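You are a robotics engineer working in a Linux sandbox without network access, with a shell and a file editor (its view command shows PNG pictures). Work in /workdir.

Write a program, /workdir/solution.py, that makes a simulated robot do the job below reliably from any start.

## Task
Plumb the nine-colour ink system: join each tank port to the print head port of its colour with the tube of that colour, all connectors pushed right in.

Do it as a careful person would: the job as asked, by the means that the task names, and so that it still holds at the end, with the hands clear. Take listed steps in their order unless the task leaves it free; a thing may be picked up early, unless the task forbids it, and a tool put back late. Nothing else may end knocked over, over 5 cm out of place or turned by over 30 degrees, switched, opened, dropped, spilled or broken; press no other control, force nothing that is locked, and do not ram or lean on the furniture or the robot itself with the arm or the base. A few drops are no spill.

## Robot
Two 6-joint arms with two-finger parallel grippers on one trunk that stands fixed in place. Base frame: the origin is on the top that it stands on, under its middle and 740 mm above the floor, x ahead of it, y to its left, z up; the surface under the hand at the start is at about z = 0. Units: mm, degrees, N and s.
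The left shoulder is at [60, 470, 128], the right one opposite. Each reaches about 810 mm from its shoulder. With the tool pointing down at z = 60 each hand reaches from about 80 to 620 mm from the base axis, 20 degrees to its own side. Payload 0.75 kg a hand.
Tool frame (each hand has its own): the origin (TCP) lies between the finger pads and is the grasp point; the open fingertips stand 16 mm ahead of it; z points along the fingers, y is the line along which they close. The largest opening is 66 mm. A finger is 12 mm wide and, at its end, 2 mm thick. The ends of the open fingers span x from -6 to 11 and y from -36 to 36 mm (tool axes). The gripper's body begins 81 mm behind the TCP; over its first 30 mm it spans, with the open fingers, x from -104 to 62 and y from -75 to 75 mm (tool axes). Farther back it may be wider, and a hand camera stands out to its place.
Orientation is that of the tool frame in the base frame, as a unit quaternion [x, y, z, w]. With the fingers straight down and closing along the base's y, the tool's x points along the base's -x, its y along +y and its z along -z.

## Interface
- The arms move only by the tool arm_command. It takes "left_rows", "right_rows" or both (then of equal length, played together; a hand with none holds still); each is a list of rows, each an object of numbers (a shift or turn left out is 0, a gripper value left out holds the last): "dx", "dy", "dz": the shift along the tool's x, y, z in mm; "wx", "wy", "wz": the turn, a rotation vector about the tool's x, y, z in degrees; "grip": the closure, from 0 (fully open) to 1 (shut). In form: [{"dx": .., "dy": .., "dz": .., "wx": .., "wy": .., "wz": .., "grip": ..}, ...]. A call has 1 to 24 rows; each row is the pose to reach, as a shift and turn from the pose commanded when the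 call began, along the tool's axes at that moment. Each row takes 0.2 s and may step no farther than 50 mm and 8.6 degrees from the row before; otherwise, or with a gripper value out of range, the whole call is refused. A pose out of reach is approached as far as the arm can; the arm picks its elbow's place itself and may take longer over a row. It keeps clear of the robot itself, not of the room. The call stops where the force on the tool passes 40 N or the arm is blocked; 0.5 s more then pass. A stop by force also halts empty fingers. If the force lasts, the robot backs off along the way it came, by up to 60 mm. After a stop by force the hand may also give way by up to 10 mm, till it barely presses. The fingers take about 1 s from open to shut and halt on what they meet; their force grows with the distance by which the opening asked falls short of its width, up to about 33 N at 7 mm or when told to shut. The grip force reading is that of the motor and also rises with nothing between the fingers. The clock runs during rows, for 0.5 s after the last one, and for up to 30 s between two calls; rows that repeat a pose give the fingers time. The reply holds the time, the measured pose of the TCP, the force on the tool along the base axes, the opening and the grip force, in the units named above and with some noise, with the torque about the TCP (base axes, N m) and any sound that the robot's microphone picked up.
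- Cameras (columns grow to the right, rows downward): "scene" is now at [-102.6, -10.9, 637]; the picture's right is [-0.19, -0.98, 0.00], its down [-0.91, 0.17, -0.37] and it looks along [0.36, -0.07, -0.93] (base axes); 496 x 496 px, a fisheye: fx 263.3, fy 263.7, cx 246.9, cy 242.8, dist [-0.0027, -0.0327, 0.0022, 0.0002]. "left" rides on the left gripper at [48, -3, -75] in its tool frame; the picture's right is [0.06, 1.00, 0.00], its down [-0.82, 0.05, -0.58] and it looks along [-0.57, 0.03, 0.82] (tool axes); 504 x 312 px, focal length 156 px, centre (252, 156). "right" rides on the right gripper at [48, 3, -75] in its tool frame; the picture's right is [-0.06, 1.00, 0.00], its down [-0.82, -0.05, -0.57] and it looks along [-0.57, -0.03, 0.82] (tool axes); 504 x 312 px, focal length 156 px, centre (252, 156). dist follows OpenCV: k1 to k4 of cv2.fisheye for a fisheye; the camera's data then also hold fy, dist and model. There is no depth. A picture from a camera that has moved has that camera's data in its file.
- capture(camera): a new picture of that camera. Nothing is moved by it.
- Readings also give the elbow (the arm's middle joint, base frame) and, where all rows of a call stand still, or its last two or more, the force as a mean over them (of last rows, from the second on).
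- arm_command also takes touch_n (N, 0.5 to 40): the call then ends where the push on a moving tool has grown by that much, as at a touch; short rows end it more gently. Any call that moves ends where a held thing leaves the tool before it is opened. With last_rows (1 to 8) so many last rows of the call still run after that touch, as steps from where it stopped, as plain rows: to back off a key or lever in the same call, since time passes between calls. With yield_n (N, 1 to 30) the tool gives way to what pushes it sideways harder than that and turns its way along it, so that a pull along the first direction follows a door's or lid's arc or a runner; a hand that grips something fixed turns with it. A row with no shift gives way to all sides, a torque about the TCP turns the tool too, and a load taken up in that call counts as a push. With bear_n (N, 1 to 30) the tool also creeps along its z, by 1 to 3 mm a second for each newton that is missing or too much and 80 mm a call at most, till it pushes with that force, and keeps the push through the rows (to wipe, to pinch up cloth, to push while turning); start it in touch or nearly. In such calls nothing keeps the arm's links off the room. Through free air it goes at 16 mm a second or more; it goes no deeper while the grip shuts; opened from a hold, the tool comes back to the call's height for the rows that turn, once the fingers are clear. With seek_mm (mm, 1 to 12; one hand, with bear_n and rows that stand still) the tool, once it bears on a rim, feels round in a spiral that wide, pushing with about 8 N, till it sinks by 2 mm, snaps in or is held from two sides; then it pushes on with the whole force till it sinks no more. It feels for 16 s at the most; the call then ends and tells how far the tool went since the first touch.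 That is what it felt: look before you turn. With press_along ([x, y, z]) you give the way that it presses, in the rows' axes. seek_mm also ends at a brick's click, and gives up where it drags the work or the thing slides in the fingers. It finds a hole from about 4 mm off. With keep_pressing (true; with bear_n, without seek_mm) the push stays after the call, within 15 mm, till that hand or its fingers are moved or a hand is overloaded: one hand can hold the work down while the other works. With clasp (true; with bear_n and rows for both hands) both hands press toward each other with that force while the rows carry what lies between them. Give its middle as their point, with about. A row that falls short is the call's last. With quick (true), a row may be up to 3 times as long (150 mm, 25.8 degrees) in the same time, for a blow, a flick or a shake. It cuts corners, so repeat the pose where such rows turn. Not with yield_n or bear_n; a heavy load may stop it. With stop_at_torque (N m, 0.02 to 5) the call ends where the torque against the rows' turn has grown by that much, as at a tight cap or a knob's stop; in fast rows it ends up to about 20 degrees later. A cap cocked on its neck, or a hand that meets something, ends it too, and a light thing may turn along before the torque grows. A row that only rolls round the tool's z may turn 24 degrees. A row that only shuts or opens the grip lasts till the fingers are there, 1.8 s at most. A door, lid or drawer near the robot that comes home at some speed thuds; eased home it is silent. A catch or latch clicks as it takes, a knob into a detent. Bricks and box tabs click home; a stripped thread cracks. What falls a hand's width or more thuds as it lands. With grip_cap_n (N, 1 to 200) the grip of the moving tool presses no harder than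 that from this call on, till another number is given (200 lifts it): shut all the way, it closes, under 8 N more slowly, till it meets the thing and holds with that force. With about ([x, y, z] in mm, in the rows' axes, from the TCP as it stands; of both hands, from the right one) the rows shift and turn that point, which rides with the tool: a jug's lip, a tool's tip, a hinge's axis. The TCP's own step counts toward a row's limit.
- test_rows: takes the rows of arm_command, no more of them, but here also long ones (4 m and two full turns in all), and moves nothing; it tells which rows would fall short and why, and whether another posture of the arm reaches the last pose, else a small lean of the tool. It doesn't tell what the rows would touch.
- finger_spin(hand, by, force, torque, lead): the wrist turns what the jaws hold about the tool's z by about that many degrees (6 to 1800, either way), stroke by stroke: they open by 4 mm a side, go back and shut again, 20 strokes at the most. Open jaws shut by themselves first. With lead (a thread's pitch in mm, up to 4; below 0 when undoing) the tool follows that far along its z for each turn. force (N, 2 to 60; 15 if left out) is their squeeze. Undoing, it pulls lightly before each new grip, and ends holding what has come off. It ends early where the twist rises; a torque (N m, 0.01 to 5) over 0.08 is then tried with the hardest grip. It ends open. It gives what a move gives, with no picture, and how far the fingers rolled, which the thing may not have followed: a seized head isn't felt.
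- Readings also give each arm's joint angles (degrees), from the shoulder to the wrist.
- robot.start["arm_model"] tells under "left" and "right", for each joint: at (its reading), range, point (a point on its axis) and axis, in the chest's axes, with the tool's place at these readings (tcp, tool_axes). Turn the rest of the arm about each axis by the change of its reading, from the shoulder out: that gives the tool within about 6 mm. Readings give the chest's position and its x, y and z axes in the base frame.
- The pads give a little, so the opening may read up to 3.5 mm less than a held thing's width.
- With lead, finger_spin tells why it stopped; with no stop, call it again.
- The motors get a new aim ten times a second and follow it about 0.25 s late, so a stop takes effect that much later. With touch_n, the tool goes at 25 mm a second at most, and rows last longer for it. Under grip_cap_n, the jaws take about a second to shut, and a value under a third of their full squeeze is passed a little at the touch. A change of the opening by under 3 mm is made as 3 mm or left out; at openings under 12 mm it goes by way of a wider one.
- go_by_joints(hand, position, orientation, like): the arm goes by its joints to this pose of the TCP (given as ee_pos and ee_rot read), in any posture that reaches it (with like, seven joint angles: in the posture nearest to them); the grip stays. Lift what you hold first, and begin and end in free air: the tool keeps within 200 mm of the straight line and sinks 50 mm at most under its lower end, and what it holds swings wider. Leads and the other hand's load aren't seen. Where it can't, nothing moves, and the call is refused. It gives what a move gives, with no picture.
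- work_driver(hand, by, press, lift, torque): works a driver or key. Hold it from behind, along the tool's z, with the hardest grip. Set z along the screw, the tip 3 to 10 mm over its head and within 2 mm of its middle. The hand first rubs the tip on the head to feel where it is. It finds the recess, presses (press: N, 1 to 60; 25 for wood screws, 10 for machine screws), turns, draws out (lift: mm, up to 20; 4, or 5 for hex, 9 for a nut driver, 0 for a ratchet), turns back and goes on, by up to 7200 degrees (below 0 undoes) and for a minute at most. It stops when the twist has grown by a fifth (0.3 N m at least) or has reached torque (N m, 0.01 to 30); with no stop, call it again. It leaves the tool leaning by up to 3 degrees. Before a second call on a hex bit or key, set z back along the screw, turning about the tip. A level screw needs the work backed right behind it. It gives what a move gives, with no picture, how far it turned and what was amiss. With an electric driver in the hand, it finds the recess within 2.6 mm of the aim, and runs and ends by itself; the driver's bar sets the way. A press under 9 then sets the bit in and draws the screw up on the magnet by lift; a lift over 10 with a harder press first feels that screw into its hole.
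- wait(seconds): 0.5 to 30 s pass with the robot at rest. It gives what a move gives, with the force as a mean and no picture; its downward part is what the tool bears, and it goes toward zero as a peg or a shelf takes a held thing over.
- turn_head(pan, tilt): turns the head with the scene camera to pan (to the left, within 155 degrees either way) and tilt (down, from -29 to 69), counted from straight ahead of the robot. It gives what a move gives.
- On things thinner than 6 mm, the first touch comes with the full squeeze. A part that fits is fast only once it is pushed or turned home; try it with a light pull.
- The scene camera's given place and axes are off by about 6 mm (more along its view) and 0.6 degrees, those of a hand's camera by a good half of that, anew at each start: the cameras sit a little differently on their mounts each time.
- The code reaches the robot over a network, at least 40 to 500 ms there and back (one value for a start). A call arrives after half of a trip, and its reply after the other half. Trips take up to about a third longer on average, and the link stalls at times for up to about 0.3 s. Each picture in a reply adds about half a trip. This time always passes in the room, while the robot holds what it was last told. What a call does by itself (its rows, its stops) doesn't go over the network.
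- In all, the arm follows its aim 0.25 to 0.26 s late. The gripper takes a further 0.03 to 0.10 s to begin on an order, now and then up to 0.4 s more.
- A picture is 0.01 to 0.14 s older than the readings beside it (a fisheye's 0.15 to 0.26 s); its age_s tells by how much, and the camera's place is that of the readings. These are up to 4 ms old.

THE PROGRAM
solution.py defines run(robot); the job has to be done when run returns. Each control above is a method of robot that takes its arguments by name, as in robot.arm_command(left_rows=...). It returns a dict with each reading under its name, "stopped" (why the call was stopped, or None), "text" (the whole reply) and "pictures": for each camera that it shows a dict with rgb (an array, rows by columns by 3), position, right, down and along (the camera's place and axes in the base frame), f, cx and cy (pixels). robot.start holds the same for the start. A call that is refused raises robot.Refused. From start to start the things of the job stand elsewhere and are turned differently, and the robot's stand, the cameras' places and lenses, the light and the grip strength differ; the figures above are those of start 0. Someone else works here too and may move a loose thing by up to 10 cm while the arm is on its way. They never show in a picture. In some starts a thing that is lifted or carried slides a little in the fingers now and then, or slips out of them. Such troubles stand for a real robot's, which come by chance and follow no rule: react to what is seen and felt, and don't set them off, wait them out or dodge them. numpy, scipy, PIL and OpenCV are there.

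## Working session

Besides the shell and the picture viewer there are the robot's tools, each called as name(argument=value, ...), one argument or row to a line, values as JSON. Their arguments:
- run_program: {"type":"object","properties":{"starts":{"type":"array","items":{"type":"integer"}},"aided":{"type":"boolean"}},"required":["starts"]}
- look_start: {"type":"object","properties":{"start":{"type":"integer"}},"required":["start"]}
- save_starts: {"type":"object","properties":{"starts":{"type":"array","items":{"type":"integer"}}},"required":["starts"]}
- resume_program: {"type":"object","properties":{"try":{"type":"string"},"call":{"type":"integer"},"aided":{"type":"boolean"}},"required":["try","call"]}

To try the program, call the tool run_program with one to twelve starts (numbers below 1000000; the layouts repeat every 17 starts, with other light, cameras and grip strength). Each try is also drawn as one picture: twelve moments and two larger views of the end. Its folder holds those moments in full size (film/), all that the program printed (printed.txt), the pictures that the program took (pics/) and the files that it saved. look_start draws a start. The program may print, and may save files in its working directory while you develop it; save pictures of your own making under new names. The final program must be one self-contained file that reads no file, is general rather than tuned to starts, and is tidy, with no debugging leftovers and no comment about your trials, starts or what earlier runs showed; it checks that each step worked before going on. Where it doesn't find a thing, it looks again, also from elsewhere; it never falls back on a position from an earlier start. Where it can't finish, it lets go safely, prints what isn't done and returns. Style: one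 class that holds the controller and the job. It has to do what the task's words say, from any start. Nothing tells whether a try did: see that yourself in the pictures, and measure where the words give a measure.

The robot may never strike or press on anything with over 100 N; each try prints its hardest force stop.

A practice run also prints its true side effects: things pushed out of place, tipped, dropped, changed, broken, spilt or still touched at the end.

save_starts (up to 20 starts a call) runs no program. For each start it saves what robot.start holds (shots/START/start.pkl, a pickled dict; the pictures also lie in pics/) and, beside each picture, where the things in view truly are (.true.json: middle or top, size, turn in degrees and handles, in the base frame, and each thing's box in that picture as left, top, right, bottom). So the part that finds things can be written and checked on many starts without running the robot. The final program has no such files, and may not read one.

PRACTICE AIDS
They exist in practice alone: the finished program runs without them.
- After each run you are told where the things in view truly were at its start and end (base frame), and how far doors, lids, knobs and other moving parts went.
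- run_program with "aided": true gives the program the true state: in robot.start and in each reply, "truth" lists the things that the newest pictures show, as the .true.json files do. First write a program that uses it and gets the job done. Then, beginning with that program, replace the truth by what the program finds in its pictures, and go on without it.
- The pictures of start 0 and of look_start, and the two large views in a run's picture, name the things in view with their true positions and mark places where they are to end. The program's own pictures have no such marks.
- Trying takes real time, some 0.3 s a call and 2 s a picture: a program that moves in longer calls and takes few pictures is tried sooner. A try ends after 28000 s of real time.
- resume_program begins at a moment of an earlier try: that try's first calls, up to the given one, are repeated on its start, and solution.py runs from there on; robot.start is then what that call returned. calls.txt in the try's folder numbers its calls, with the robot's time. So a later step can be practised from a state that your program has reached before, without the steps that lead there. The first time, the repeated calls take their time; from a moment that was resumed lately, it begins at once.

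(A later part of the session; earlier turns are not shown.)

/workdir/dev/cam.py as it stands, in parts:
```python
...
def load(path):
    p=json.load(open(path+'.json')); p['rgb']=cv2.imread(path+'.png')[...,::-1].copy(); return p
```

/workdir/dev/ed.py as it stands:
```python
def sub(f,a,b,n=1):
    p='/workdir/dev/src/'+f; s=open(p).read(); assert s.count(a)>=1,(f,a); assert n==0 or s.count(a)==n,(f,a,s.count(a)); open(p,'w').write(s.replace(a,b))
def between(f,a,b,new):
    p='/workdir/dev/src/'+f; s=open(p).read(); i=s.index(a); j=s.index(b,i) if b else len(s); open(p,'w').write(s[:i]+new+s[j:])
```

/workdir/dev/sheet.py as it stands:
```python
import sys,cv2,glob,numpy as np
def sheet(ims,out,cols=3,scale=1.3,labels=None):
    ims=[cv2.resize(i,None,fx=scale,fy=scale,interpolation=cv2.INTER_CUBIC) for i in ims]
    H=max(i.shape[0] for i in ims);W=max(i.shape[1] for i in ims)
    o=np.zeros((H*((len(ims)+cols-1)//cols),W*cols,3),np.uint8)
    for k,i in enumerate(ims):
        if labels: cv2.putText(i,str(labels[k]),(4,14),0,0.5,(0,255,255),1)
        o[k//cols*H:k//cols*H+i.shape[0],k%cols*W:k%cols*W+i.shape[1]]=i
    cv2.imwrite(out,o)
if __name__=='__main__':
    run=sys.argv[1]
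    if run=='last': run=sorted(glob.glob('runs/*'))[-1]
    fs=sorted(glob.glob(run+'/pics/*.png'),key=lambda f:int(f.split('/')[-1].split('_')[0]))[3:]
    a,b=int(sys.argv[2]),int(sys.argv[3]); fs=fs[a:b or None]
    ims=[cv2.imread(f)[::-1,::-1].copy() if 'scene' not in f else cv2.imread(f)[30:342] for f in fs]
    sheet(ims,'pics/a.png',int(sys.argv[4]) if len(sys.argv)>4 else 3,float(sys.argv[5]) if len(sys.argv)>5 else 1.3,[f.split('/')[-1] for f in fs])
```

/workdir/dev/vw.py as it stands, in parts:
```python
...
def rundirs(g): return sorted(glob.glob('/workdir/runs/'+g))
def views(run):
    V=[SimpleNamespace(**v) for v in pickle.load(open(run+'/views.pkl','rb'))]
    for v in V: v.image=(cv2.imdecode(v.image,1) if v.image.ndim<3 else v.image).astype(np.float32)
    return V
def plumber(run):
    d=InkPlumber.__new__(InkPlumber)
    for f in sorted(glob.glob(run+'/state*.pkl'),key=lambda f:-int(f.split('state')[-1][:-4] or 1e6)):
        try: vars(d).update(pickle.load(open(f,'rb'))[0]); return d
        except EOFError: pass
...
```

View /workdir/runs/025_start29/film.png

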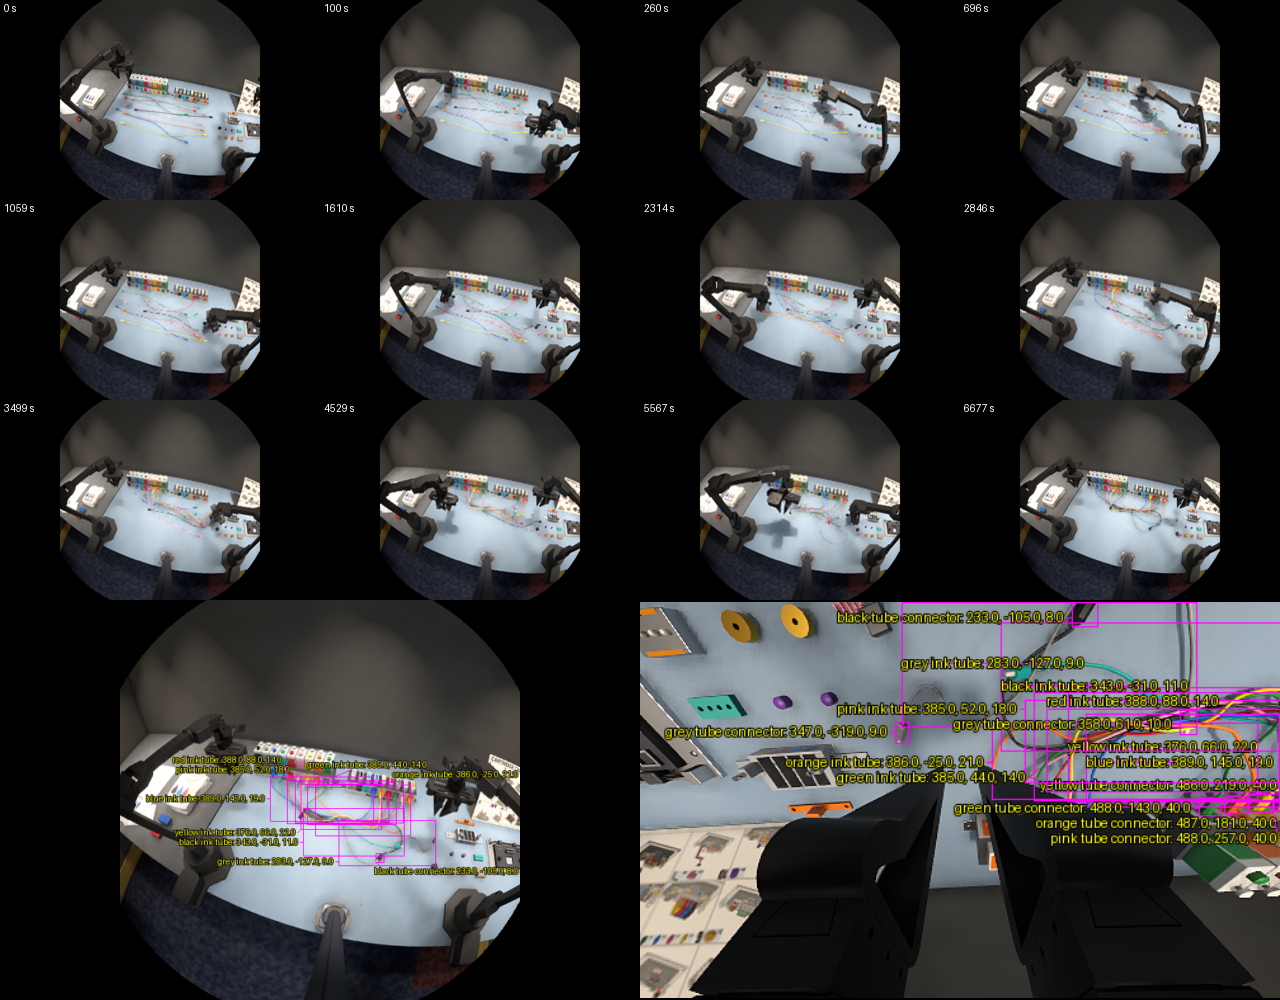

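```bash
cd /workdir/dev; cat src/10_kin.py; cat > t31.py <<'E'
from vw import *
for run in rundirs('02[2-5]_*'):
    d=plumber(run)
    if d is None or not hasattr(d,'arms'): continue
    print(run.split('/')[-1], *[(a.mount[0]-a.given_mount[0], a.errors[13:17], np.round(a.table[:3],1)) for a in d.arms])
E
python3 t31.py | sed 's/array//g'
```

```text
    # ---------------------------------------------------------------- kinematics

    def describe_arm(self, name, side, serves):
        start = self.robot.start
        model, picture = start['arm_model'][name], start['pictures'][name]
        chest = np.array(start['chest position'])
        joints = [i for i, (low, high) in enumerate(model['range']) if high > low]
        axes = np.array(model['axis'])[joints]
        arm = SimpleNamespace(
            name=name, side=side, serves=serves, joints=joints, zero=np.radians(model['at'])[joints],
            limits=np.radians(model['range'])[joints].T,
            points=np.array(model['point'])[joints] + chest,
            axes=axes / np.linalg.norm(axes, axis=1, keepdims=True),
            home=(model['tcp'] + chest, Rotation.from_matrix(model['tool_axes']).as_matrix().T),
            errors=np.zeros(len(ARM_SPREAD)), sightings={}, panel=None, known={}, plugged=set(),
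            held=None, snapped=False, overview=None, table=[],
            way=np.zeros(6), trim=np.zeros(3), anchored=False)
        arm.limits[0, 2] = np.radians(13)  # the elbow is straight just short of this
        self.take_readings(arm, start)
        arm.plan = arm.neutral = arm.q
        place, axes = arm.aim = self.chain(arm, arm.q)[:2]
        camera = np.array([picture['right'], picture['down'], picture['along']]).T
        arm.mount = arm.given_mount = (axes.T @ (picture['position'] - place),
                                       Rotation.from_matrix(axes.T @ camera).as_matrix())
        return arm

    def take_readings(self, arm, reply):
        read = lambda key: np.array(reply[f'{arm.name}_{key}'])
        pose = read('ee_pos'), Rotation.from_quat(read('ee_rot')).as_matrix()
        rough = np.radians(read('joint angles'))[arm.joints]
        arm.q = self.solve(arm, pose, rough, self.chain)[0]
        arm.force, arm.width, arm.squeeze = read('wrist_force'), float(read('grip_width')), read('grasp_force')
        self.listen(arm, reply)

    def listen(self, arm, reply):
        """Notes if a connector is heard to snap in, and where the hand was if one comes loose."""
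        arm.snapped |= heard(reply, 'snap')
        if heard(reply, 'pop'):
            self.pops.append(self.tool(arm)[0])

    @staticmethod
    def chain(arm, q):
        """Nominal tool pose and Jacobian for joint readings q."""
        axes, shift = np.eye(3), np.zeros(3)
        lines, points = np.empty((2, 6, 3))
        for i, (axis, point, angle) in enumerate(zip(arm.axes, arm.points, q - arm.zero)):
            lines[i], points[i] = axes @ axis, axes @ point + shift
            axes = axes @ turn(axis * angle)
            shift = points[i] - axes @ point
        place = axes @ arm.home[0] + shift
        levers = place - points
        moments = lines[:, [1, 2, 0]] * levers[:, [2, 0, 1]] - lines[:, [2, 0, 1]] * levers[:, [1, 2, 0]]
        return place, axes @ arm.home[1], np.vstack([moments.T, lines.T])

    def true_chain(self, arm, q, errors=None):
        """Tool pose and Jacobian with the arm's joint offsets and sag allowed for."""
        errors = arm.errors if errors is None else errors
        lever = self.chain(arm, q)[2][2]
        load = np.array([(lever[1] - lever[4]) / 400, (lever[2] - lever[4]) / 300,
                         lever[3] / 200, lever[4] / 200])
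        offsets = errors[:6].copy()
        offsets[1:5] += load * errors[6:10]
        place, axes, jacobian = self.chain(arm, q + np.radians(offsets))
        return place + axes @ errors[13:16] + UP * errors[16], axes, jacobian

    def solve(self, arm, pose, q, chain=None):
        """Joint readings near q that give a tool pose, and by how far they miss it."""
        weights = np.array([1, 1, 1, 200, 200, 200])
        for _ in range(40):
            place, axes, jacobian = (chain or self.true_chain)(arm, q)
            miss = np.r_[pose[0] - place, turn_of(pose[1] @ axes.T)] * weights
            if np.linalg.norm(miss) < .01:
                break
            jacobian = jacobian * weights[:, None]
            jacobian *= np.where(miss @ jacobian < 0, q > arm.limits[0], q < arm.limits[1])
            step = np.linalg.solve(jacobian.T @ jacobian + (4 + miss @ miss / 5) * np.eye(6), miss @ jacobian)
            q = np.clip(q + step * min(1, .3 / np.abs(step).max()), *arm.limits)
        return q, np.linalg.norm(miss)

    def tool(self, arm):
        return self.true_chain(arm, arm.q)[:2]

    def camera(self, arm, q, errors=None):
        errors = arm.errors if errors is None else errors
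        place, axes, _ = self.true_chain(arm, q, errors)
        return place + axes @ arm.mount[0], axes @ turn(np.radians(errors[10:13])) @ arm.mount[1]

    def reaches(self, arm, pose):
        """Whether a pose can be taken with room to spare in every joint."""
        q, miss = self.solve(arm, pose, arm.neutral)
        room = np.degrees(np.minimum(q - arm.limits[0], arm.limits[1] - q))
        return miss < .5 and (room > [5, 5, 14, 5, 4, 4]).all()

    def clears_robot(self, arm, pose):
        """Whether the hand keeps clear of the robot's own body at a pose and a little beyond it."""
        nearest = min((arm.points[0] - pose[0]) * [1, 1, 0], -pose[0] * [1, 1, 0], key=np.linalg.norm)
        if np.linalg.norm(nearest) > 240:
            return True
        beyond = pose[0] + 4 * nearest / np.linalg.norm(nearest) - 7 * UP, pose[1]
        poses = [(np.array([300, 100 + 300 * arm.side, 250]), posture(0, 0)),
                 self.chain(arm, self.solve(arm, beyond, arm.neutral)[0])[:2]]
        return 'row 2' not in self.robot.test_rows(**{arm.name + '_rows': self.rows(arm, poses)})['text']

022_start0 (([ 0.3, -0.1,  3. ]), ([-1. , -1. ,  0.7, -1.6]), ([], dtype=float64)) (([ 0.9, -0.4,  0.5]), ([-0.2,  0.9, -0.3,  1. ]), ([], dtype=float64))
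022_start1 (([ 3.7,  0.4, -0.4]), ([-2.1, -0.8, -0.3,  3.7]), ([3.2, 3.2, 3.3])) (([-1.4,  0.1, -2.6]), ([ 0. ,  0.3, -1.1,  1.2]), ([2.7, 1.2, 0.9]))
022_start2 (([ 4.4, -0.4, -9.4]), ([-1.1,  1.6, -0.3,  3. ]), ([2.8, 2.9, 2.8])) (([-1.4,  0.4, -1.4]), ([-0.4, -0.3,  0.2, -0.2]), ([-0.1,  0.2,  0.2]))
022_start4 (([-0.2,  2.4,  1.5]), ([-1.9, -0.5, -1.6,  1.7]), ([2.4, 2.6, 3.2])) (([ 0.5,  0.7, -1.6]), ([-0.5,  0.4,  0.5,  1.7]), ([0.7, 0.4, 0.6]))
022_start5 (([0.9, 1.8, 2.4]), ([-1.4, -0. , -0.4, -3. ]), ([], dtype=float64)) (([ 0.5,  1.9, -3.4]), ([-0. ,  0.6, -0.7,  2.6]), ([2.]))
022_start6 (([-2.6,  5.1,  1.9]), ([-0.3,  0.5, -2.3,  2.9]), ([], dtype=float64)) (([-4.1, -3.6, -0.3]), ([-0.8,  0.2,  0.1, -1.5]), ([0.7]))
023_start0 (([ 0.3, -0.1,  3. ]), ([-1.2, -1. ,  0.6, -1. ]), ([ 0.5, -0. , -0.4])) (([ 0.9, -0.4,  0.5]), ([-0.4,  0.9,  0.1,  0.8]), ([3.5, 0.1]))
023_start11 (([-3. ,  2.8, -1.4]), ([-1.5, -0.5, -1.4,  3. ]), ([2.8, 2.9, 3. ])) (([-2.3,  4.3,  3. ]), ([-0.5,  1.1, -1.1, -0.1]), ([1.2, 0.8, 0.7]))
023_start13 (([ 1. ,  0. , -1.7]), ([-0.3, -0.6, -0.3,  1.1]), ([1.1, 1.1, 1.1])) (([ 0.9, -1.9, -0.2]), ([-0.6,  1.1,  0.4, -0.3]), ([ 0.3, -0.4, -0.6]))
023_start15 (([ 1.8, -0.6, -0.2]), ([-1.9, -0.5, -1.3,  2.8]), ([2.8, 2.4, 3. ])) (([ 5.4,  2.1, -8.5]), ([ 0.1,  0.5, -2.3,  0.6]), ([3.5, 3.8, 3.1]))
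023_start5 (([0.9, 1.8, 2.4]), ([-1.7,  0.2,  0.2, -2.2]), ([1.1, 0.5, 0.3])) (([ 0.5,  1.9, -3.4]), ([ 0.1,  0.7, -0.7,  2.8]), ([2. , 1.4, 1.6]))
023_start6 (([-2.6,  5.1,  1.9]), ([-0.7,  0.5, -1.8,  2.3]), ([1.8, 1.9, 1.9])) (([-4.1, -3.6, -0.3]), ([-0.9,  0.5, -1.6, -4.8]), ([ 0.5,  0.3, -0.1]))
023_start7 (([ 1.6,  5.8, -0.6]), ([-1.8,  0.1, -1.6,  3.3]), ([2.1, 3. , 4. ])) (([ 2.4,  0.4, -7.9]), ([ 0.4,  0.2, -0. ,  0.4]), ([0.8, 0.5, 0.7]))
023_start9 (([ 4.4, -3.9, -4.3]), ([-1.3,  1.5,  1.5,  0.5]), ([0.2, 0.2, 0.2])) (([ 1.1,  2.5, -5.9]), ([-0.5, -0.3,  0.5,  0.8]), ([0.7, 0.1, 0. ]))
024_start0 (([0.3, 0. , 3. ]), ([-1. , -1. ,  0.8, -0.8]), ([ 0.2, -0.3,  0.6])) (([ 0.9, -0.4,  0.5]), ([-0.2,  0.7,  0.6,  1.1]), ([-0. ,  0.3,  0.4]))
024_start15 (([ 1.8, -0.6, -0.2]), ([-1.6, -0.5, -1.1,  2.7]), ([3.6, 3. , 3.4])) (([ 5.3,  2.1, -8.3]), ([ 1. ,  0.3, -1.3,  1.2]), ([3.7, 2.8, 3.1]))
024_start7 (([ 1.8,  5.8, -0.7]), ([-1.9,  0.1, -1.1,  3.6]), ([2.8, 3.7, 2.9])) (([ 2.4,  0.4, -7.9]), ([0.4, 0.2, 0.8, 1.6]), ([0.4, 0.3, 0.5]))
024_start9 (([ 4.5, -3.9, -4.2]), ([-1.1,  1.6,  1.2, -0.1]), ([0.2, 0.5, 0.6])) (([ 1.1,  2.4, -5.9]), ([-0.5, -0.1,  0.2,  0.7]), ([-0. , -0.2,  0.1]))
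025_start18 (([ 2.8, -3.3, -4.9]), ([-0.8,  1.6, -0. ,  2.7]), ([1.5, 1.8, 1.7])) (([-0.3,  1.6,  0.1]), ([-1.2, -0.5,  0.3,  0.8]), ([1.9, 0.7, 0.7]))
025_start19 (([ 0.1, -3.3, -0.3]), ([ 0.2,  1.2, -1.1,  1.3]), ([2.8, 2.2, 2.6])) (([-1. ,  2.5, -1.7]), ([-0.8, -0.6,  0.9,  1.8]), ([0.7, 0.6, 1. ]))
025_start20 (([ 0.9,  6.9, -0.7]), ([ 0. , -1.1, -0.4, -1.1]), ([2.3, 1.2, 0.8])) (([-1.3, -1.6, -3. ]), ([-0. ,  1.3,  0.9,  2.1]), ([1.2, 0.5, 0.9]))
025_start21 (([2. , 4.5, 3.1]), ([-1.9, -0.7, -0.7,  2.1]), ([3.1, 2.9, 3. ])) (([-3.6, -1.1,  3.4]), ([-0.1,  1.4, -0.9,  2.7]), ([2.1, 2.6, 2.2]))
025_start22 (([3.3, 0.1, 5. ]), ([-1.7, -0.3, -0.8, -0.2]), ([3.2, 2.2, 2.2])) (([ 0.6, -3.9, -0.5]), ([-0.5,  0.8, -0.4, -1.2]), ([-0. , -0.4, -0.1]))
025_start23 (([0.2, 1.3, 2.6]), ([-1.9,  0.1, -0.5,  3.7]), ([2.4, 2.4, 3. ])) (([-2.4, -3.7,  0.4]), ([ 0.2,  0.9, -0. , -2.7]), ([ 2.8, -0.2, -0.6]))
025_start25 (([-1.4,  2.4, -1.1]), ([ 0.3,  0.7,  1.3, -5.1]), ([-1.5, -1.2, -1.8])) (([0.6, 3.1, 3.5]), ([-0.9, -0.8, -1.1,  0.4]), ([1.6, 1.5, 2. ]))
025_start27 (([ 0.4,  0.1, -0.2]), ([-0.1, -0.3, -0.1,  1.1]), ([2.8, 2. , 2. ])) (([-1.3, -0.4,  6.1]), ([-1.4, -0.1, -1. ,  1.6]), ([1.6, 1.7, 2. ]))
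025_start29 (([-0.2,  3.2, -0.6]), ([-1. ,  0.1, -1.2,  1.7]), ([1.6, 1.5, 1.7])) (([ 5.4, -0.7, -3.4]), ([-1. ,  0.6, -0.2,  1.2]), ([1.2, 3.5, 0.8]))
025_start30 (([-3.6, -3.4,  2.8]), ([-0.1,  1.3, -0.3,  0.4]), ([0.3, 0.4, 0.4])) (([-3.9,  2.7,  5.3]), ([-0.1,  0.2, -0.9,  0.5]), ([1.9, 1.5, 1.1]))
025_start31 (([-4.4,  0.4, -5.2]), ([0.7, 0.2, 0.1, 1.1]), ([ 1.2, -0.6, -0.7])) (([ 0.8, -4.4,  6.9]), ([-2.1,  0.9, -2.4, -1.8]), ([2.8, 2.6, 2.3]))
025_start33 (([-0.9, -2.8,  3.3]), ([-1.5,  1.1,  0.3,  0.5]), ([0.5, 0.6, 0.9])) (([-5.4,  3.6,  7.3]), ([-0.4, -0.1, -0.2, -0.7]), ([0.6, 0.4, 0.3]))
```

```bash
cd /workdir/dev; cat hv.py; awk '/===== right teal/{c++} c==1' /workdir/runs/025_start29/notes.txt | grep -v '^#' | head -70 | cut -c1-230; python3 hv.py 3 3 '025_start29:105-400' 2>&1 | tail -3
```

```text
from vw import *
# hv.py glob a b cols scale : zoomed fingertips with the held model drawn
ims=[];L=[]
a,b=int(sys.argv[2]),int(sys.argv[3]); S=float(sys.argv[5]); only=sys.argv[6] if len(sys.argv)>6 else ''
for run in rundirs(sys.argv[1]):
  d=plumber(run)
  for v in views(run):
    if not(v.arm and a<=v.n<=b and v.by!='look_down' and v.stage): continue
    if only=='m' and not hasattr(v,'held'): continue
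    x0,x1,y0,y1=217,287,108,200
    im=v.image[y0:y1,x0:x1]; im=255*(im/np.percentile(im,99.8)).clip(0,1)**.7
    im=cv2.resize(bgr(im),None,fx=S,fy=S,interpolation=cv2.INTER_CUBIC)
    def dot(P,c):
        for p in project(v,P): cv2.circle(im,tuple(np.rint(((p-[x0,y0]+.5)*S-.5)*4).astype(int)),4,c,-1,cv2.LINE_AA,2)
    an=np.linspace(0,2*np.pi,12,endpoint=False); c=np.c_[0*an,np.cos(an),np.sin(an)]
    if hasattr(v,'held'):
        p,R=d.true_chain(v.arm,v.q)[:2]
        dot(p+d.held_points(v.held,np.r_[c*6.7-[15,0,0],[[12.3,0,4.3]]])@R.T,(0,0,255)); dot(p+d.held_points(v.held,[[18,0,0]])@R.T,(255,0,255))
    if hasattr(v,'port'): dot(v.port[0]+(c*3.5)@v.port[1].T,(0,255,255))
    ims.append(im[::-1,::-1].copy()); L.append('%s:%d'%(run.split('start')[1],v.n))
sheet(ims,'/workdir/pics/a.png',int(sys.argv[4]),1,L)
> 105 ===== right teal t 164.7
    right at [ 321.3 -233.2  197.7] err [ 1.3 -3.2 -2.3] [-0.8  0.1  0.1] F [-3.4 -3.1 -2.7] w 24.4 way [-1  1 -1 -1  1 -1] trim [0. 0. 0.]
    right at [ 447.4 -165.2  199.6] err [ 1.  -0.1 -0.4] [-0.7  0.   0.1] F [-9.  -6.7 -4.8] w 24.4 way [-1  1 -1 -1  1 -1] trim [0. 0. 0.]
> 109 found 200 1.42 446 -157 -90
> 109 grasp [0, 18]
    right at [ 440.8 -154.2   55.9] err [-1.6 -3.6 -3.9] [-0.6  0.4  0.2] F [0.7 2.3 3.5] w 24.4 way [ 1  1  1 -1 -1  1] trim [0. 0. 0.]
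> 111 found 30 1.45 446 -156 -89
> 111 grasp [0, 18]
> 111 steps [ 0.  0.  1. -8.]
    right at [ 435.4 -151.8   41.2] err [ 0.7 -1.7 -3. ] [-0.1 -0.3 -0. ] F [0.8 2.5 2.1] w 17.4 way [-1  1 -1 -1 -1  1] trim [0. 0. 0.]
    right at [ 436.1 -151.5   30.2] err [-2.8 -1.4 -0.9] [-0.5 -0.1 -0.1] F [-5.9 -7.   0.4] w 17.4 way [-1  1 -1 -1 -1  1] trim [-0.7  1.7  3. ]
    right at [ 442.6 -150.5   21.8] err [-0.  -0.5  2.2] [-0.5 -0.4 -0.1] F [-7.2 -8.9  3.9] w 17.7 way [-1  1 -1 -1 -1  1] trim [0.9 2.6 3.5]
> 114 down 0 1.2
> 116 closed table 1.2 1.3 12.8 22.2
    right at [ 433.8 -148.   100.6] err [2.4 2.1 1.5] [-0.3  0.2 -0.3] F [-1.2 -1.  -3.9] w 12.8 way [ 1 -1 -1  1  1 -1] trim [0.9 2.6 3.5]
    right at [432.5 -23.2  49.2] err [-0.4 -4.3 -6. ] [-0.7  0.2  0.1] F [1.2 3.2 2.4] w 12.8 way [-1  1  1 -1 -1  1] trim [0. 0. 0.]
    right at [442.5 -22.5  50.3] err [ 0.7 -3.6 -4.9] [-0.4  0.2  0.1] F [ -6.4 -10.   -0.9] w 12.8 way [-1  1 -1  1  1 -1] trim [0. 0. 0.]
    right at [450.7 -19.4  55.1] err [-0.2 -0.5 -0.2] [-0.4  0.2  0.1] F [ -7.8 -10.3  -1.3] w 12.8 way [-1  1 -1  1  1 -1] trim [-0.7  3.6  4. ]
    sight 77 [ 0.2  0.3 -0.1  0.  -0.3  0.1] [-0.1 -0.1  0.5  0.2  1.   0.7 -0.   0.1  0.  -0.  -0.1 -0.2 -0.  -1.1  0.7 -0.4  1.2 -8.3 -3.2  0. ]
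> 121 held [ 0.2 -0.4  0.1 -0.  -0.6] [72 90]
> 121 hole [-0.2 -0.3] 0.23
    right at [456.2 -17.8  55. ] err [-0.8  0.8 -0.2] [-0.4  0.2  0.3] F [ -7.8 -10.4  -0.4] w 12.8 way [-1  1 -1  1  1 -1] trim [-0.6  3.9  4. ]
    right at [460.7 -18.   54.1] err [ 0.2  0.7 -1. ] [-0.4  0.2  0.1] F [ -8.4 -10.5  -1.3] w 12.8 way [-1  1 -1  1  1 -1] trim [-0.1  3.4  4. ]
> 123 before [-3.9  0.6 -1.1]
    right at [460.9 -17.9  54.2] err [-1.1  0.8 -0.9] [-0.4  0.2  0.1] F [-6.5 -9.5 -1.5] w 12.8 way [-1  1 -1  1  1 -1] trim [-0.1  3.   4. ]
> 124 before [-3.7  0.7 -1. ]
    right at [463.6 -17.9  54. ] err [-3.   0.7 -1.2] [-0.6  0.6 -0. ] F [-12.9 -13.4   0.9] w 12.8 way [-1  1 -1  1  1 -1] trim [0.5 2.5 4. ]
> 125 tap [-1.1  0.6 -1.4] [-12.9 -13.4   0.9]
> 126 push 6 [-0.1 -0.6 -6.7] [-0.6  8.5  4. ] False
> 127 push 11 [  2.7  -1.2 -10. ] [-9.5  5.4  1.8] False
> 128 push 15 [  3.4  -1.8 -10.5] [-18.9  -2.2   2.4] False
> 129 push 19 [  5.5  -1.9 -13.3] [-21.8  -0.8  -1.4] False
> 130 push 23 [  7.2  -2.1 -14.6] [-27.3  -5.7  -2.4] False
    right at [442.2 -13.5  51.4] err [ 0.7  5.1 -3.7] [-0.7  0.4 -0. ] F [ 8.3 10.8 -0.5] w 11.9 way [ 1 -1  1  1  1  1] trim [-0.7  3.6  4. ]
    right at [451.9 -14.9  54.2] err [ 1.3  3.8 -0.9] [-0.7  0.2 -0. ] F [ -8.  -11.   -0.8] w 11.9 way [-1  1 -1  1  1 -1] trim [-0.7  3.6  4. ]
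    sight 85 [-0.1  0.1  0.1  0.  -0.2  0. ] [-0.1 -0.1  0.5  0.2  1.   0.7  0.   0.1  0.   0.  -0.1 -0.2 -0.  -1.1  0.7 -0.5  1.1 -8.2 -3.2  0. ]
> 134 held [ 1.1  0.2  0.3  0.5 -0.5] [63 77]
> 134 hole [-0.7 -0.3] 0.36
    right at [452.1 -16.   68.1] err [0.3 4.  2.5] [ 0.  -0.3 -0.1] F [ 6.4 10.1 -1.2] w 11.9 way [-1 -1 -1  1  1 -1] trim [-1.5  1.3  4. ]
    right at [453.1 -21.3  63.7] err [-1.7 -1.3 -1.9] [-0.6  0.  -0. ] F [ 5.6  6.7 -1.3] w 11.9 way [-1 -1  1  1 -1 -1] trim [-1.6 -1.1  2.5]
> 136 feel -9.0 [-10.7  -1.5   9.1] [ 5.6  6.7 -1.3]
    right at [453.9 -20.8  65.5] err [-2.4 -0.8 -0.1] [-0.7  0.4 -0. ] F [-7.3 -9.7 -1.8] w 11.9 way [-1  1 -1  1  1 -1] trim [-1.6 -1.1  2.5]
> 137 feel -7.5 [-10.   -1.   10.8] [-7.3 -9.7 -1.8]
    right at [428.4 -21.5  59. ] err [-2.5 -1.4 -0.6] [-0.7  0.3 -0.2] F [ 7.  11.6 -0.5] w 11.9 way [ 1 -1  1 -1 -1  1] trim [-1.6 -1.1  2.5]
> 138 felt -10.0
> 138 SETBACK its connector sits badly in the fingers
    right at [ 358.9 -156.3   26.5] err [ 1.3 -2.8  4. ] [-0.5 -0.4 -0.1] F [-1.5 -5.5 13. ] w 11.9 way [ 1  1 -1  1 -1  1] trim [0. 0. 0.]
    right at [ 358.  -157.6   94.4] err [-0.7 -0.4 -0.6] [-0.2  0.2 -0.1] F [-0.4 -0.8 -3.8] w 18.0 way [-1 -1 -1 -1  1 -1] trim [0. 0. 0.]
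    right at [ 320.1 -229.1  198.3] err [ 0.1  0.9 -1.7] [-0.4 -0.2 -0.1] F [ 0.3  1.5 -3.2] w 24.1 way [-1 -1 -1  1  1 -1] trim [0. 0. 0.]
    right at [ 359.3 -158.6  195. ] err [-0.7  1.4 -5. ] [-0.6  0.2 -0.1] F [-5.3 -6.4 -3.6] w 24.1 way [ 1  1 -1  1  1  1] trim [0. 0. 0.]
> 145 found 200 1.39 356 -166 -78
    right at [ 353.3 -162.7   54.5] err [-1.5 -2.6 -3.7] [-0.3  0.2  0.2] F [1.4 1.3 3.6] w 24.1 way [ 1  1  1 -1 -1  1] trim [0. 0. 0.]
> 147 found 30 1.37 357 -173 -83
> 147 steps [ 0.8  0.   1.  -8. ]
    right at [ 354.8 -169.8   39.7] err [-1.5 -3.1 -1.8] [-0.6 -0.1  0.2] F [0.6 1.6 2.4] w 17.1 way [-1  1  1 -1 -1  1] trim [0. 0. 0.]
    right at [ 356.3 -166.5   28. ] err [ 0.   0.3 -0.5] [-0.4  0.   0.1] F [-4.1 -4.9  2. ] w 17.1 way [ 1  1 -1 -1 -1  1] trim [1.5 3.1 1.8]
    right at [ 357.2 -165.3   21.8] err [0.9 1.4 4.8] [-0.3 -0.3  0.1] F [ 0.6  1.5 10.5] w 16.8 way [ 1  1  1 -1 -1  1] trim [1.5 2.9 2.1]
> 150 down 0 3.5
> 152 closed table 3.5 4.1 11.9 22.1
    right at [ 356.2 -167.7   95.7] err [-0.1 -1.  -0.8] [-0.2  0.  -0.1] F [-1.3 -0.8 -4.3] w 11.9 way [-1 -1 -1  1  1 -1] trim [1.5 2.9 2.1]
    right at [431.3 -23.3  50.3] err [-1.5 -4.  -3.8] [-0.7 -0.1 -0.3] F [2.1 2.7 2.9] w 11.9 way [-1  1  1 -1 -1  1] trim [0. 0. 0.]
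    right at [441.3 -22.   50. ] err [-0.5 -2.8 -4.1] [-0.8  0.3 -0.2] F [-6.1 -8.5 -0.6] w 11.9 way [-1  1 -1  1  1 -1] trim [0. 0. 0.]
    right at [449.4 -19.6  52.3] err [-1.4 -0.4 -1.8] [-0.7  0.3 -0.1] F [-5.8 -8.5 -0.8] w 11.9 way [-1  1 -1  1  1 -1] trim [0.5 2.8 4. ]
    sight 71 [ 0.  -0.3 -0.1  0.  -0.2  0. ] [-0.1  0.   0.4  0.2  1.   0.6  0.   0.1  0.   0.  -0.1 -0.2 -0.  -1.   0.7 -0.4  1.3 -8.  -2.8  0.1]
> 157 held [ 1.2  0.3  0.3 -0.5 -2.2] [86 78]
> 157 hole [0.3 0.1] 0.24
    right at [456.3 -15.7  52. ] err [ 0.1  2.5 -1.8] [-0.4  0.3 -0.2] F [ -7.2 -10.2  -1.2] w 11.9 way [-1  1 -1 -1  1 -1] trim [1.4 3.1 4. ]
    right at [459.3 -16.8  52.1] err [-0.3  1.4 -1.7] [-0.4  0.2 -0.2] F [ -7.5 -10.8  -0.3] w 11.9 way [-1  1 -1  1  1 -1] trim [1.3 1.6 4. ]
> 159 before [-4.4  1.2 -1.8]
    right at [461.2 -18.2  52.2] err [ 0.1  0.  -1.6] [-0.6  0.2 -0.1] F [-6.5 -8.4 -0.2] w 11.9 way [-1  1 -1  1  1 -1] trim [1.5 0.7 4. ]
    a,b=int(sys.argv[2]),int(sys.argv[3]); S=float(sys.argv[5]); only=sys.argv[6] if len(sys.argv)>6 else ''
                         ~~~^^^^^^^^^^^^^
ValueError: invalid literal for int() with base 10: '025_start29:105-400'
```

```bash
cd /workdir/dev; sed -i 's/for v in views(run):/for v in views(run,a,b):/' hv.py; python3 - <<'E'
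from ed import *
s=open('vw.py').read()
s=s.replace("def views(run):\n    V=[SimpleNamespace(**v) for v in pickle.load(open(run+'/views.pkl','rb'))]","def views(run,a=0,b=1e9):\n    V=[SimpleNamespace(**v) for v in pickle.load(open(run+'/views.pkl','rb')) if a<=v['n']<=b]")
open('vw.py','w').write(s)
E
python3 hv.py 025_start29 115 620 5 4 m
```

```text
(no output)
```

View /workdir/pics/a.png

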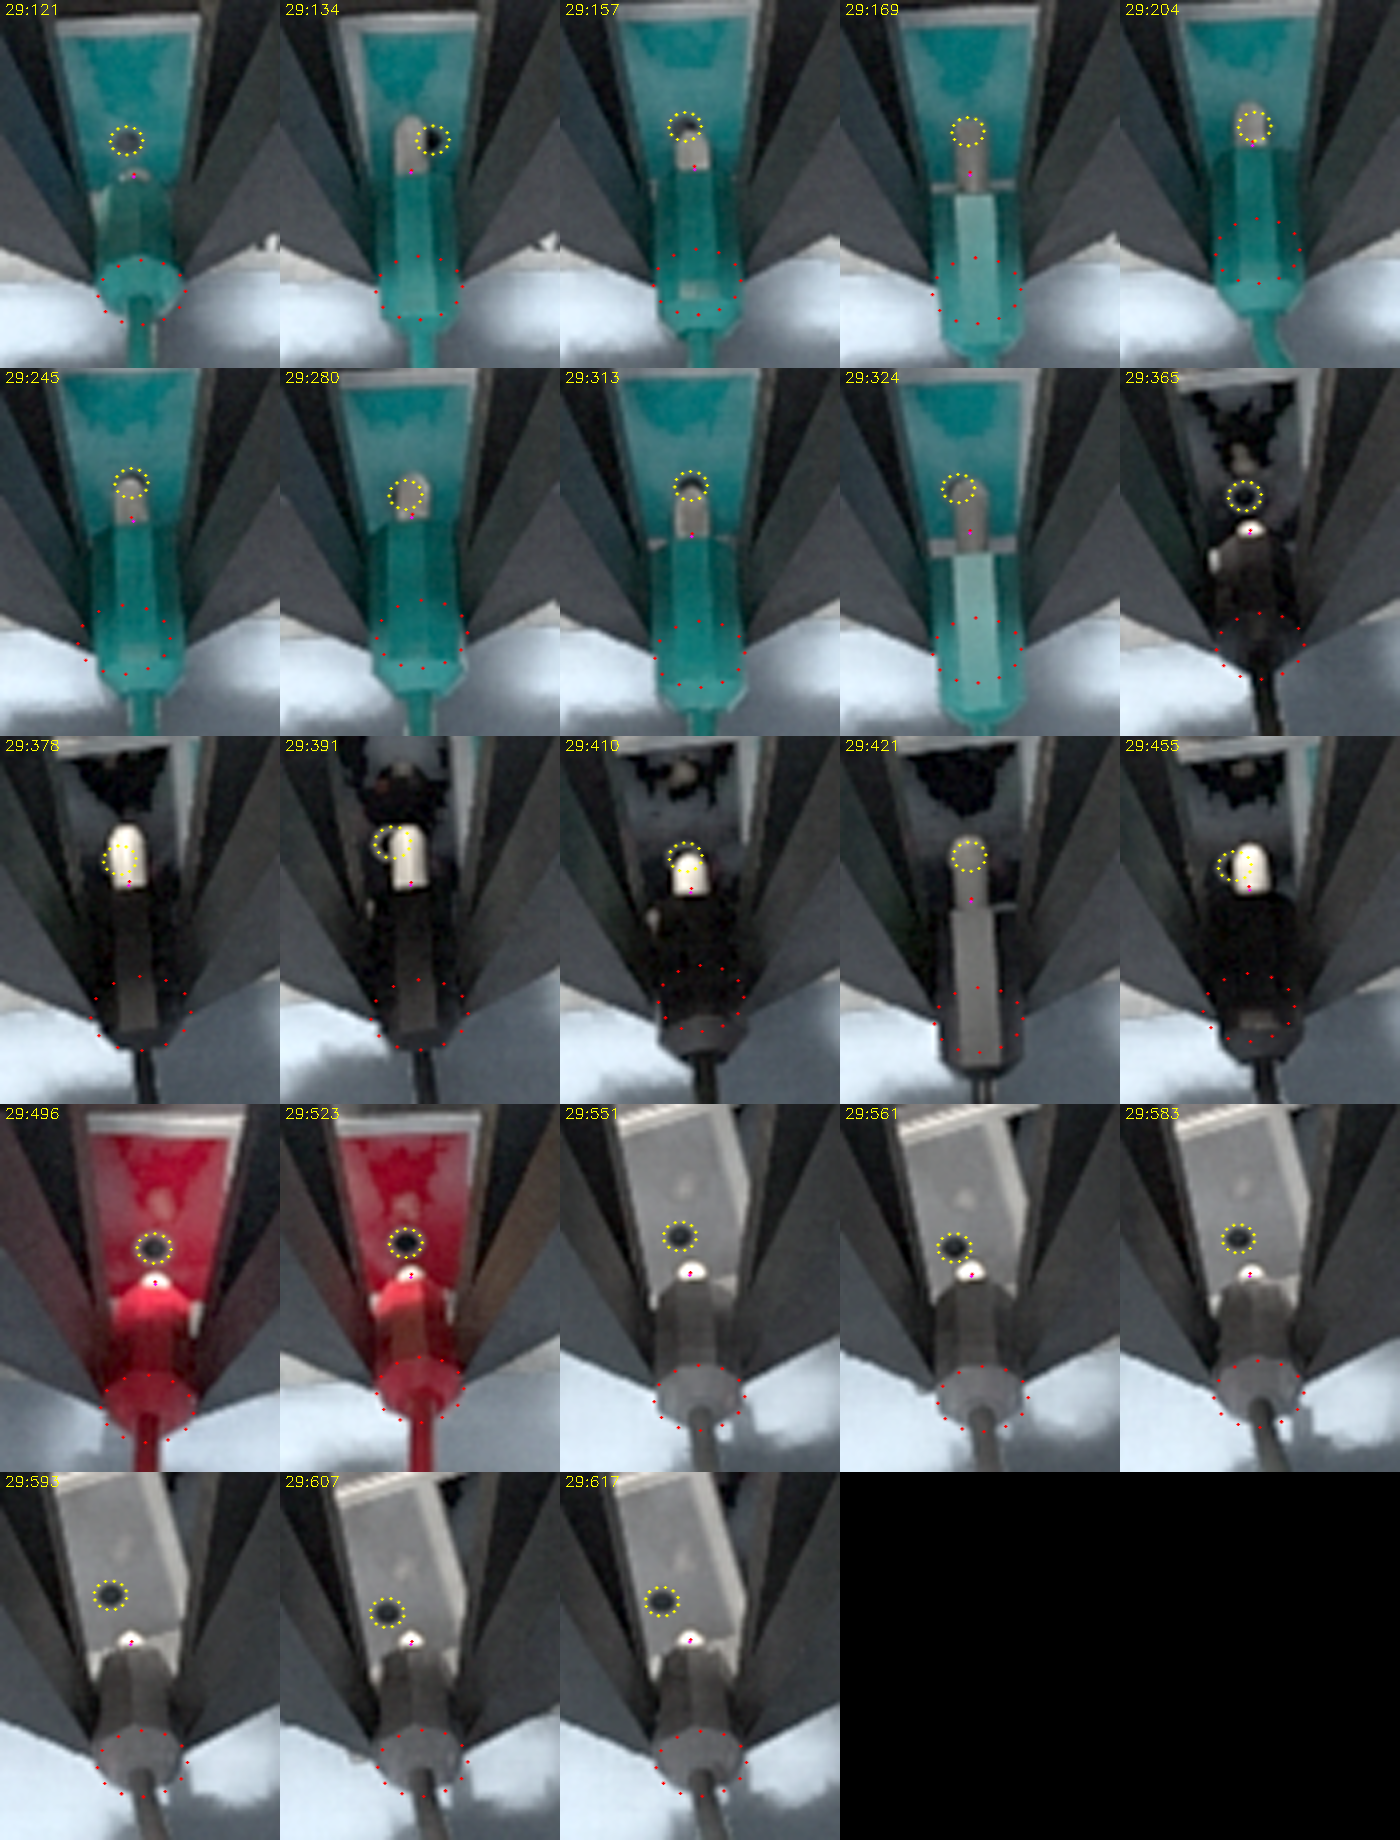

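```bash
cd /workdir/dev; grep -E '^> ' /workdir/runs/025_start29/notes.txt | awk '$2>=535 && $2<=636 || $2>=1271 && $2<=1340' | grep -vE 'feel' | cut -c1-150; for r in /workdir/runs/025_*; do echo $r $(grep closed $r/notes.txt | awk '{print $NF}' | sort -n | uniq -c | sort -rn | head -4 | awk '{print $2}'); done
```

```text
> 535 plan 1.95 0.31
> 535 ===== right grey t 818.0
> 539 found 200 1.22 395 -204 -86
> 541 found 30 0.80 395 -205 -88
> 541 steps [ 0.  0.  1. -8.]
> 544 down 0 1.0
> 546 closed table 1.0 1.1 11.9 21.9
> 551 held [-2.5  0.1  0.3  1.3 -0.1] [117 105]
> 551 hole [-0.  -0.2] 0.51
> 553 before [-3.7 -1.7 -1.8]
> 554 before [-1.7 -2.5 -0.9]
> 555 tap [ 0.4 -1.5 -0.8] [-10.3 -11.   -1.3]
> 556 push 6 [  0.7  -8.8 -18.7] [ 1.5 11.2  2.5] False
> 557 push 11 [  0.5 -13.6 -31.5] [-4.7 14.4  3.2] False
> 561 held [-2.5  0.1  0.3  1.4  0.3] [127 102]
> 561 hole [ 0.1 -0.3] 0.55
> 564 felt -11.8
> 564 SETBACK its connector sits badly in the fingers
> 571 found 200 1.26 358 -226 -59
> 573 found 30 1.51 358 -226 -59
> 573 steps [ 0.  0.  1. -8.]
> 576 down 0 1.0
> 578 closed table 1.0 1.4 12.5 21.5
> 583 held [-1.6  0.2 -0.   0.  -0.2] [104 115]
> 583 hole [ 0.1 -0.2] 0.51
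> 585 before [-4.  -2.3 -1. ]
> 586 before [-3.6 -2.2 -0.6]
> 587 tap [ 0.6 -1.6 -1.2] [-10.4 -11.1  -0.6]
> 588 push 6 [  0.8  -8.  -19. ] [-0.1  9.9  0.7] False
> 589 push 11 [  0.8 -11.4 -31.9] [-6.1 10.6  5.7] False
> 593 held [-1.9  0.   0.1  0.4  0.4] [ 97 109]
> 593 hole [ 0.1 -0.4] 0.51
> 604 felt 0.5
> 607 held [-1.8  0.   0.1  0.3  0.3] [110 106]
> 607 hole [-0.1 -0. ] 0.50
> 609 before [-4.  -3.8 -1.4]
> 610 before [-2.3 -3.7 -1.1]
> 611 tap [ 0.3 -2.4 -0.8] [-10.  -12.    0.1]
> 612 push 6 [  0.4  -8.9 -18.6] [ 1.2 10.7  1.3] False
> 613 push 11 [  0.4 -13.1 -31.9] [-6.  12.4  3.9] False
> 617 held [-1.9  0.1  0.3  1.4  0.4] [106 111]
> 617 hole [ 0.1 -0.1] 0.51
> 619 before [-4.  -4.6 -0.4]
> 620 before [-2.2 -4.5 -0.6]
> 621 tap [ 0.3 -2.9 -0.4] [-10.1 -12.1  -1.1]
> 622 push 6 [  0.6 -12.  -21.7] [ 2.8 11.3  1.1] False
> 623 push 11 [  0.5 -15.4 -31.4] [-5.7 12.8  5.9] False
> 627 held [-1.7  0.3  0.3  2.   0.1] [111 107]
> 627 hole [ 0.2 -0.2] 0.53
> 629 before [-3.7 -3.3 -1.8]
> 630 before [-1.8 -3.4 -2.2]
> 631 tap [ 0.6 -2.5 -2.8] [-10.2 -12.1  -0.1]
> 632 push 6 [  0.7  -6.9 -15.8] [-1.7  9.   2.3] False
> 633 push 11 [  0.9 -11.7 -31.8] [-4.6 12.2  3.4] False
> 635 SETBACK its pin does not go into the port
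> 1271 plan 2.32 0.26
> 1271 ===== right blue t 1953.3
> 1275 found 200 1.42 361 -253 -60
> 1277 found 30 1.27 360 -253 -60
> 1277 steps [  1.   -8.    1.8 -14. ]
> 1281 down -8 0.8
> 1283 closed table 0.8 1.9 11.9 21.8
> 1288 held [-0.5  0.3  0.  -0.1  0.5] [128 114]
> 1288 hole [ 0.1 -0.1] 0.49
> 1290 before [-2.8 -5.  -1.4]
> 1291 before [-1.7 -5.  -1.5]
> 1292 tap [ 0.4 -3.8 -1.8] [-8.5 -9.2 -0.3]
> 1293 push 6 [  0.4 -10.7 -14.9] [-1.   8.1  1.1] False
> 1294 push 11 [  0.3 -18.2 -30.2] [-5.4  9.8  1.2] False
> 1298 held [-0.5  0.4  0.1 -0.1  0.5] [128 112]
> 1298 hole [ 0.  -0.4] 0.50
> 1309 felt 0.3
> 1312 held [-0.5  0.4  0.1 -0.1  0.4] [125 113]
> 1312 hole [ 0.1 -0.2] 0.51
> 1314 before [-3.9 -4.7 -1.1]
> 1315 before [-2.8 -4.6 -1.9]
> 1316 tap [ 0.1 -3.5 -1.2] [-9.6 -9.5 -0.5]
> 1317 push 6 [  0.2 -11.4 -16.6] [-0.5  9.3  1. ] False
> 1318 push 11 [  0.3 -17.6 -31.2] [-6.1 10.4  0.4] False
> 1322 held [-0.3  0.6  0.  -0.4  0.2] [134 116]
> 1322 hole [-0.2 -0.2] 0.32
> 1324 before [-4.4 -5.6 -0.9]
> 1325 before [-2.9 -5.1 -1.2]
> 1326 tap [ 0.1 -4.5 -2.2] [-8.4 -9.1 -0.4]
> 1327 push 6 [  0.4 -13.3 -17.1] [-1.6  6.2 -0.1] False
> 1328 push 11 [  0.4 -21.5 -33.2] [-4.6  9.3  1.3] False
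> 1332 held [-0.5  0.5  0.1 -0.1  0.2] [138 116]
> 1332 hole [ 0.2 -0.2] 0.50
> 1334 before [-4.3 -6.3 -0.3]
> 1335 before [-2.6 -7.4 -0.5]
> 1336 tap [ 0.2 -5.5 -1.5] [-9.9 -9.6  0.3]
> 1337 push 6 [  0.2 -14.4 -16.5] [-1.6  7.4  1.3] False
> 1338 push 11 [  0.2 -21.5 -32.3] [-6.6  9.6  2.7] False
> 1340 SETBACK its pin does not go into the port
/workdir/runs/025_start18 33.0 32.9 33.4 33.2
/workdir/runs/025_start19 24.1 23.9 23.7 24.0
/workdir/runs/025_start20 30.8 31.1 30.9 31.0
/workdir/runs/025_start21 23.1 22.9 22.7 23.5
/workdir/runs/025_start22 33.0 33.1 33.3 32.8
/workdir/runs/025_start23 33.0 32.9 32.7 33.2
/workdir/runs/025_start25 29.8 29.7 30.1 30.0
/workdir/runs/025_start27 25.1 24.8 25.2 25.0
/workdir/runs/025_start29 21.9 22.1 22.0 21.8
/workdir/runs/025_start30 26.9 26.7 26.8 27.3
/workdir/runs/025_start31 32.9 33.1 32.8 33.4
/workdir/runs/025_start33 33.4 33.1 32.8 33.3
```

```bash
cd /workdir/dev; python3 hv.py 025_start29 1046 1660 6 3.3 m
```

```text
(no output)
```

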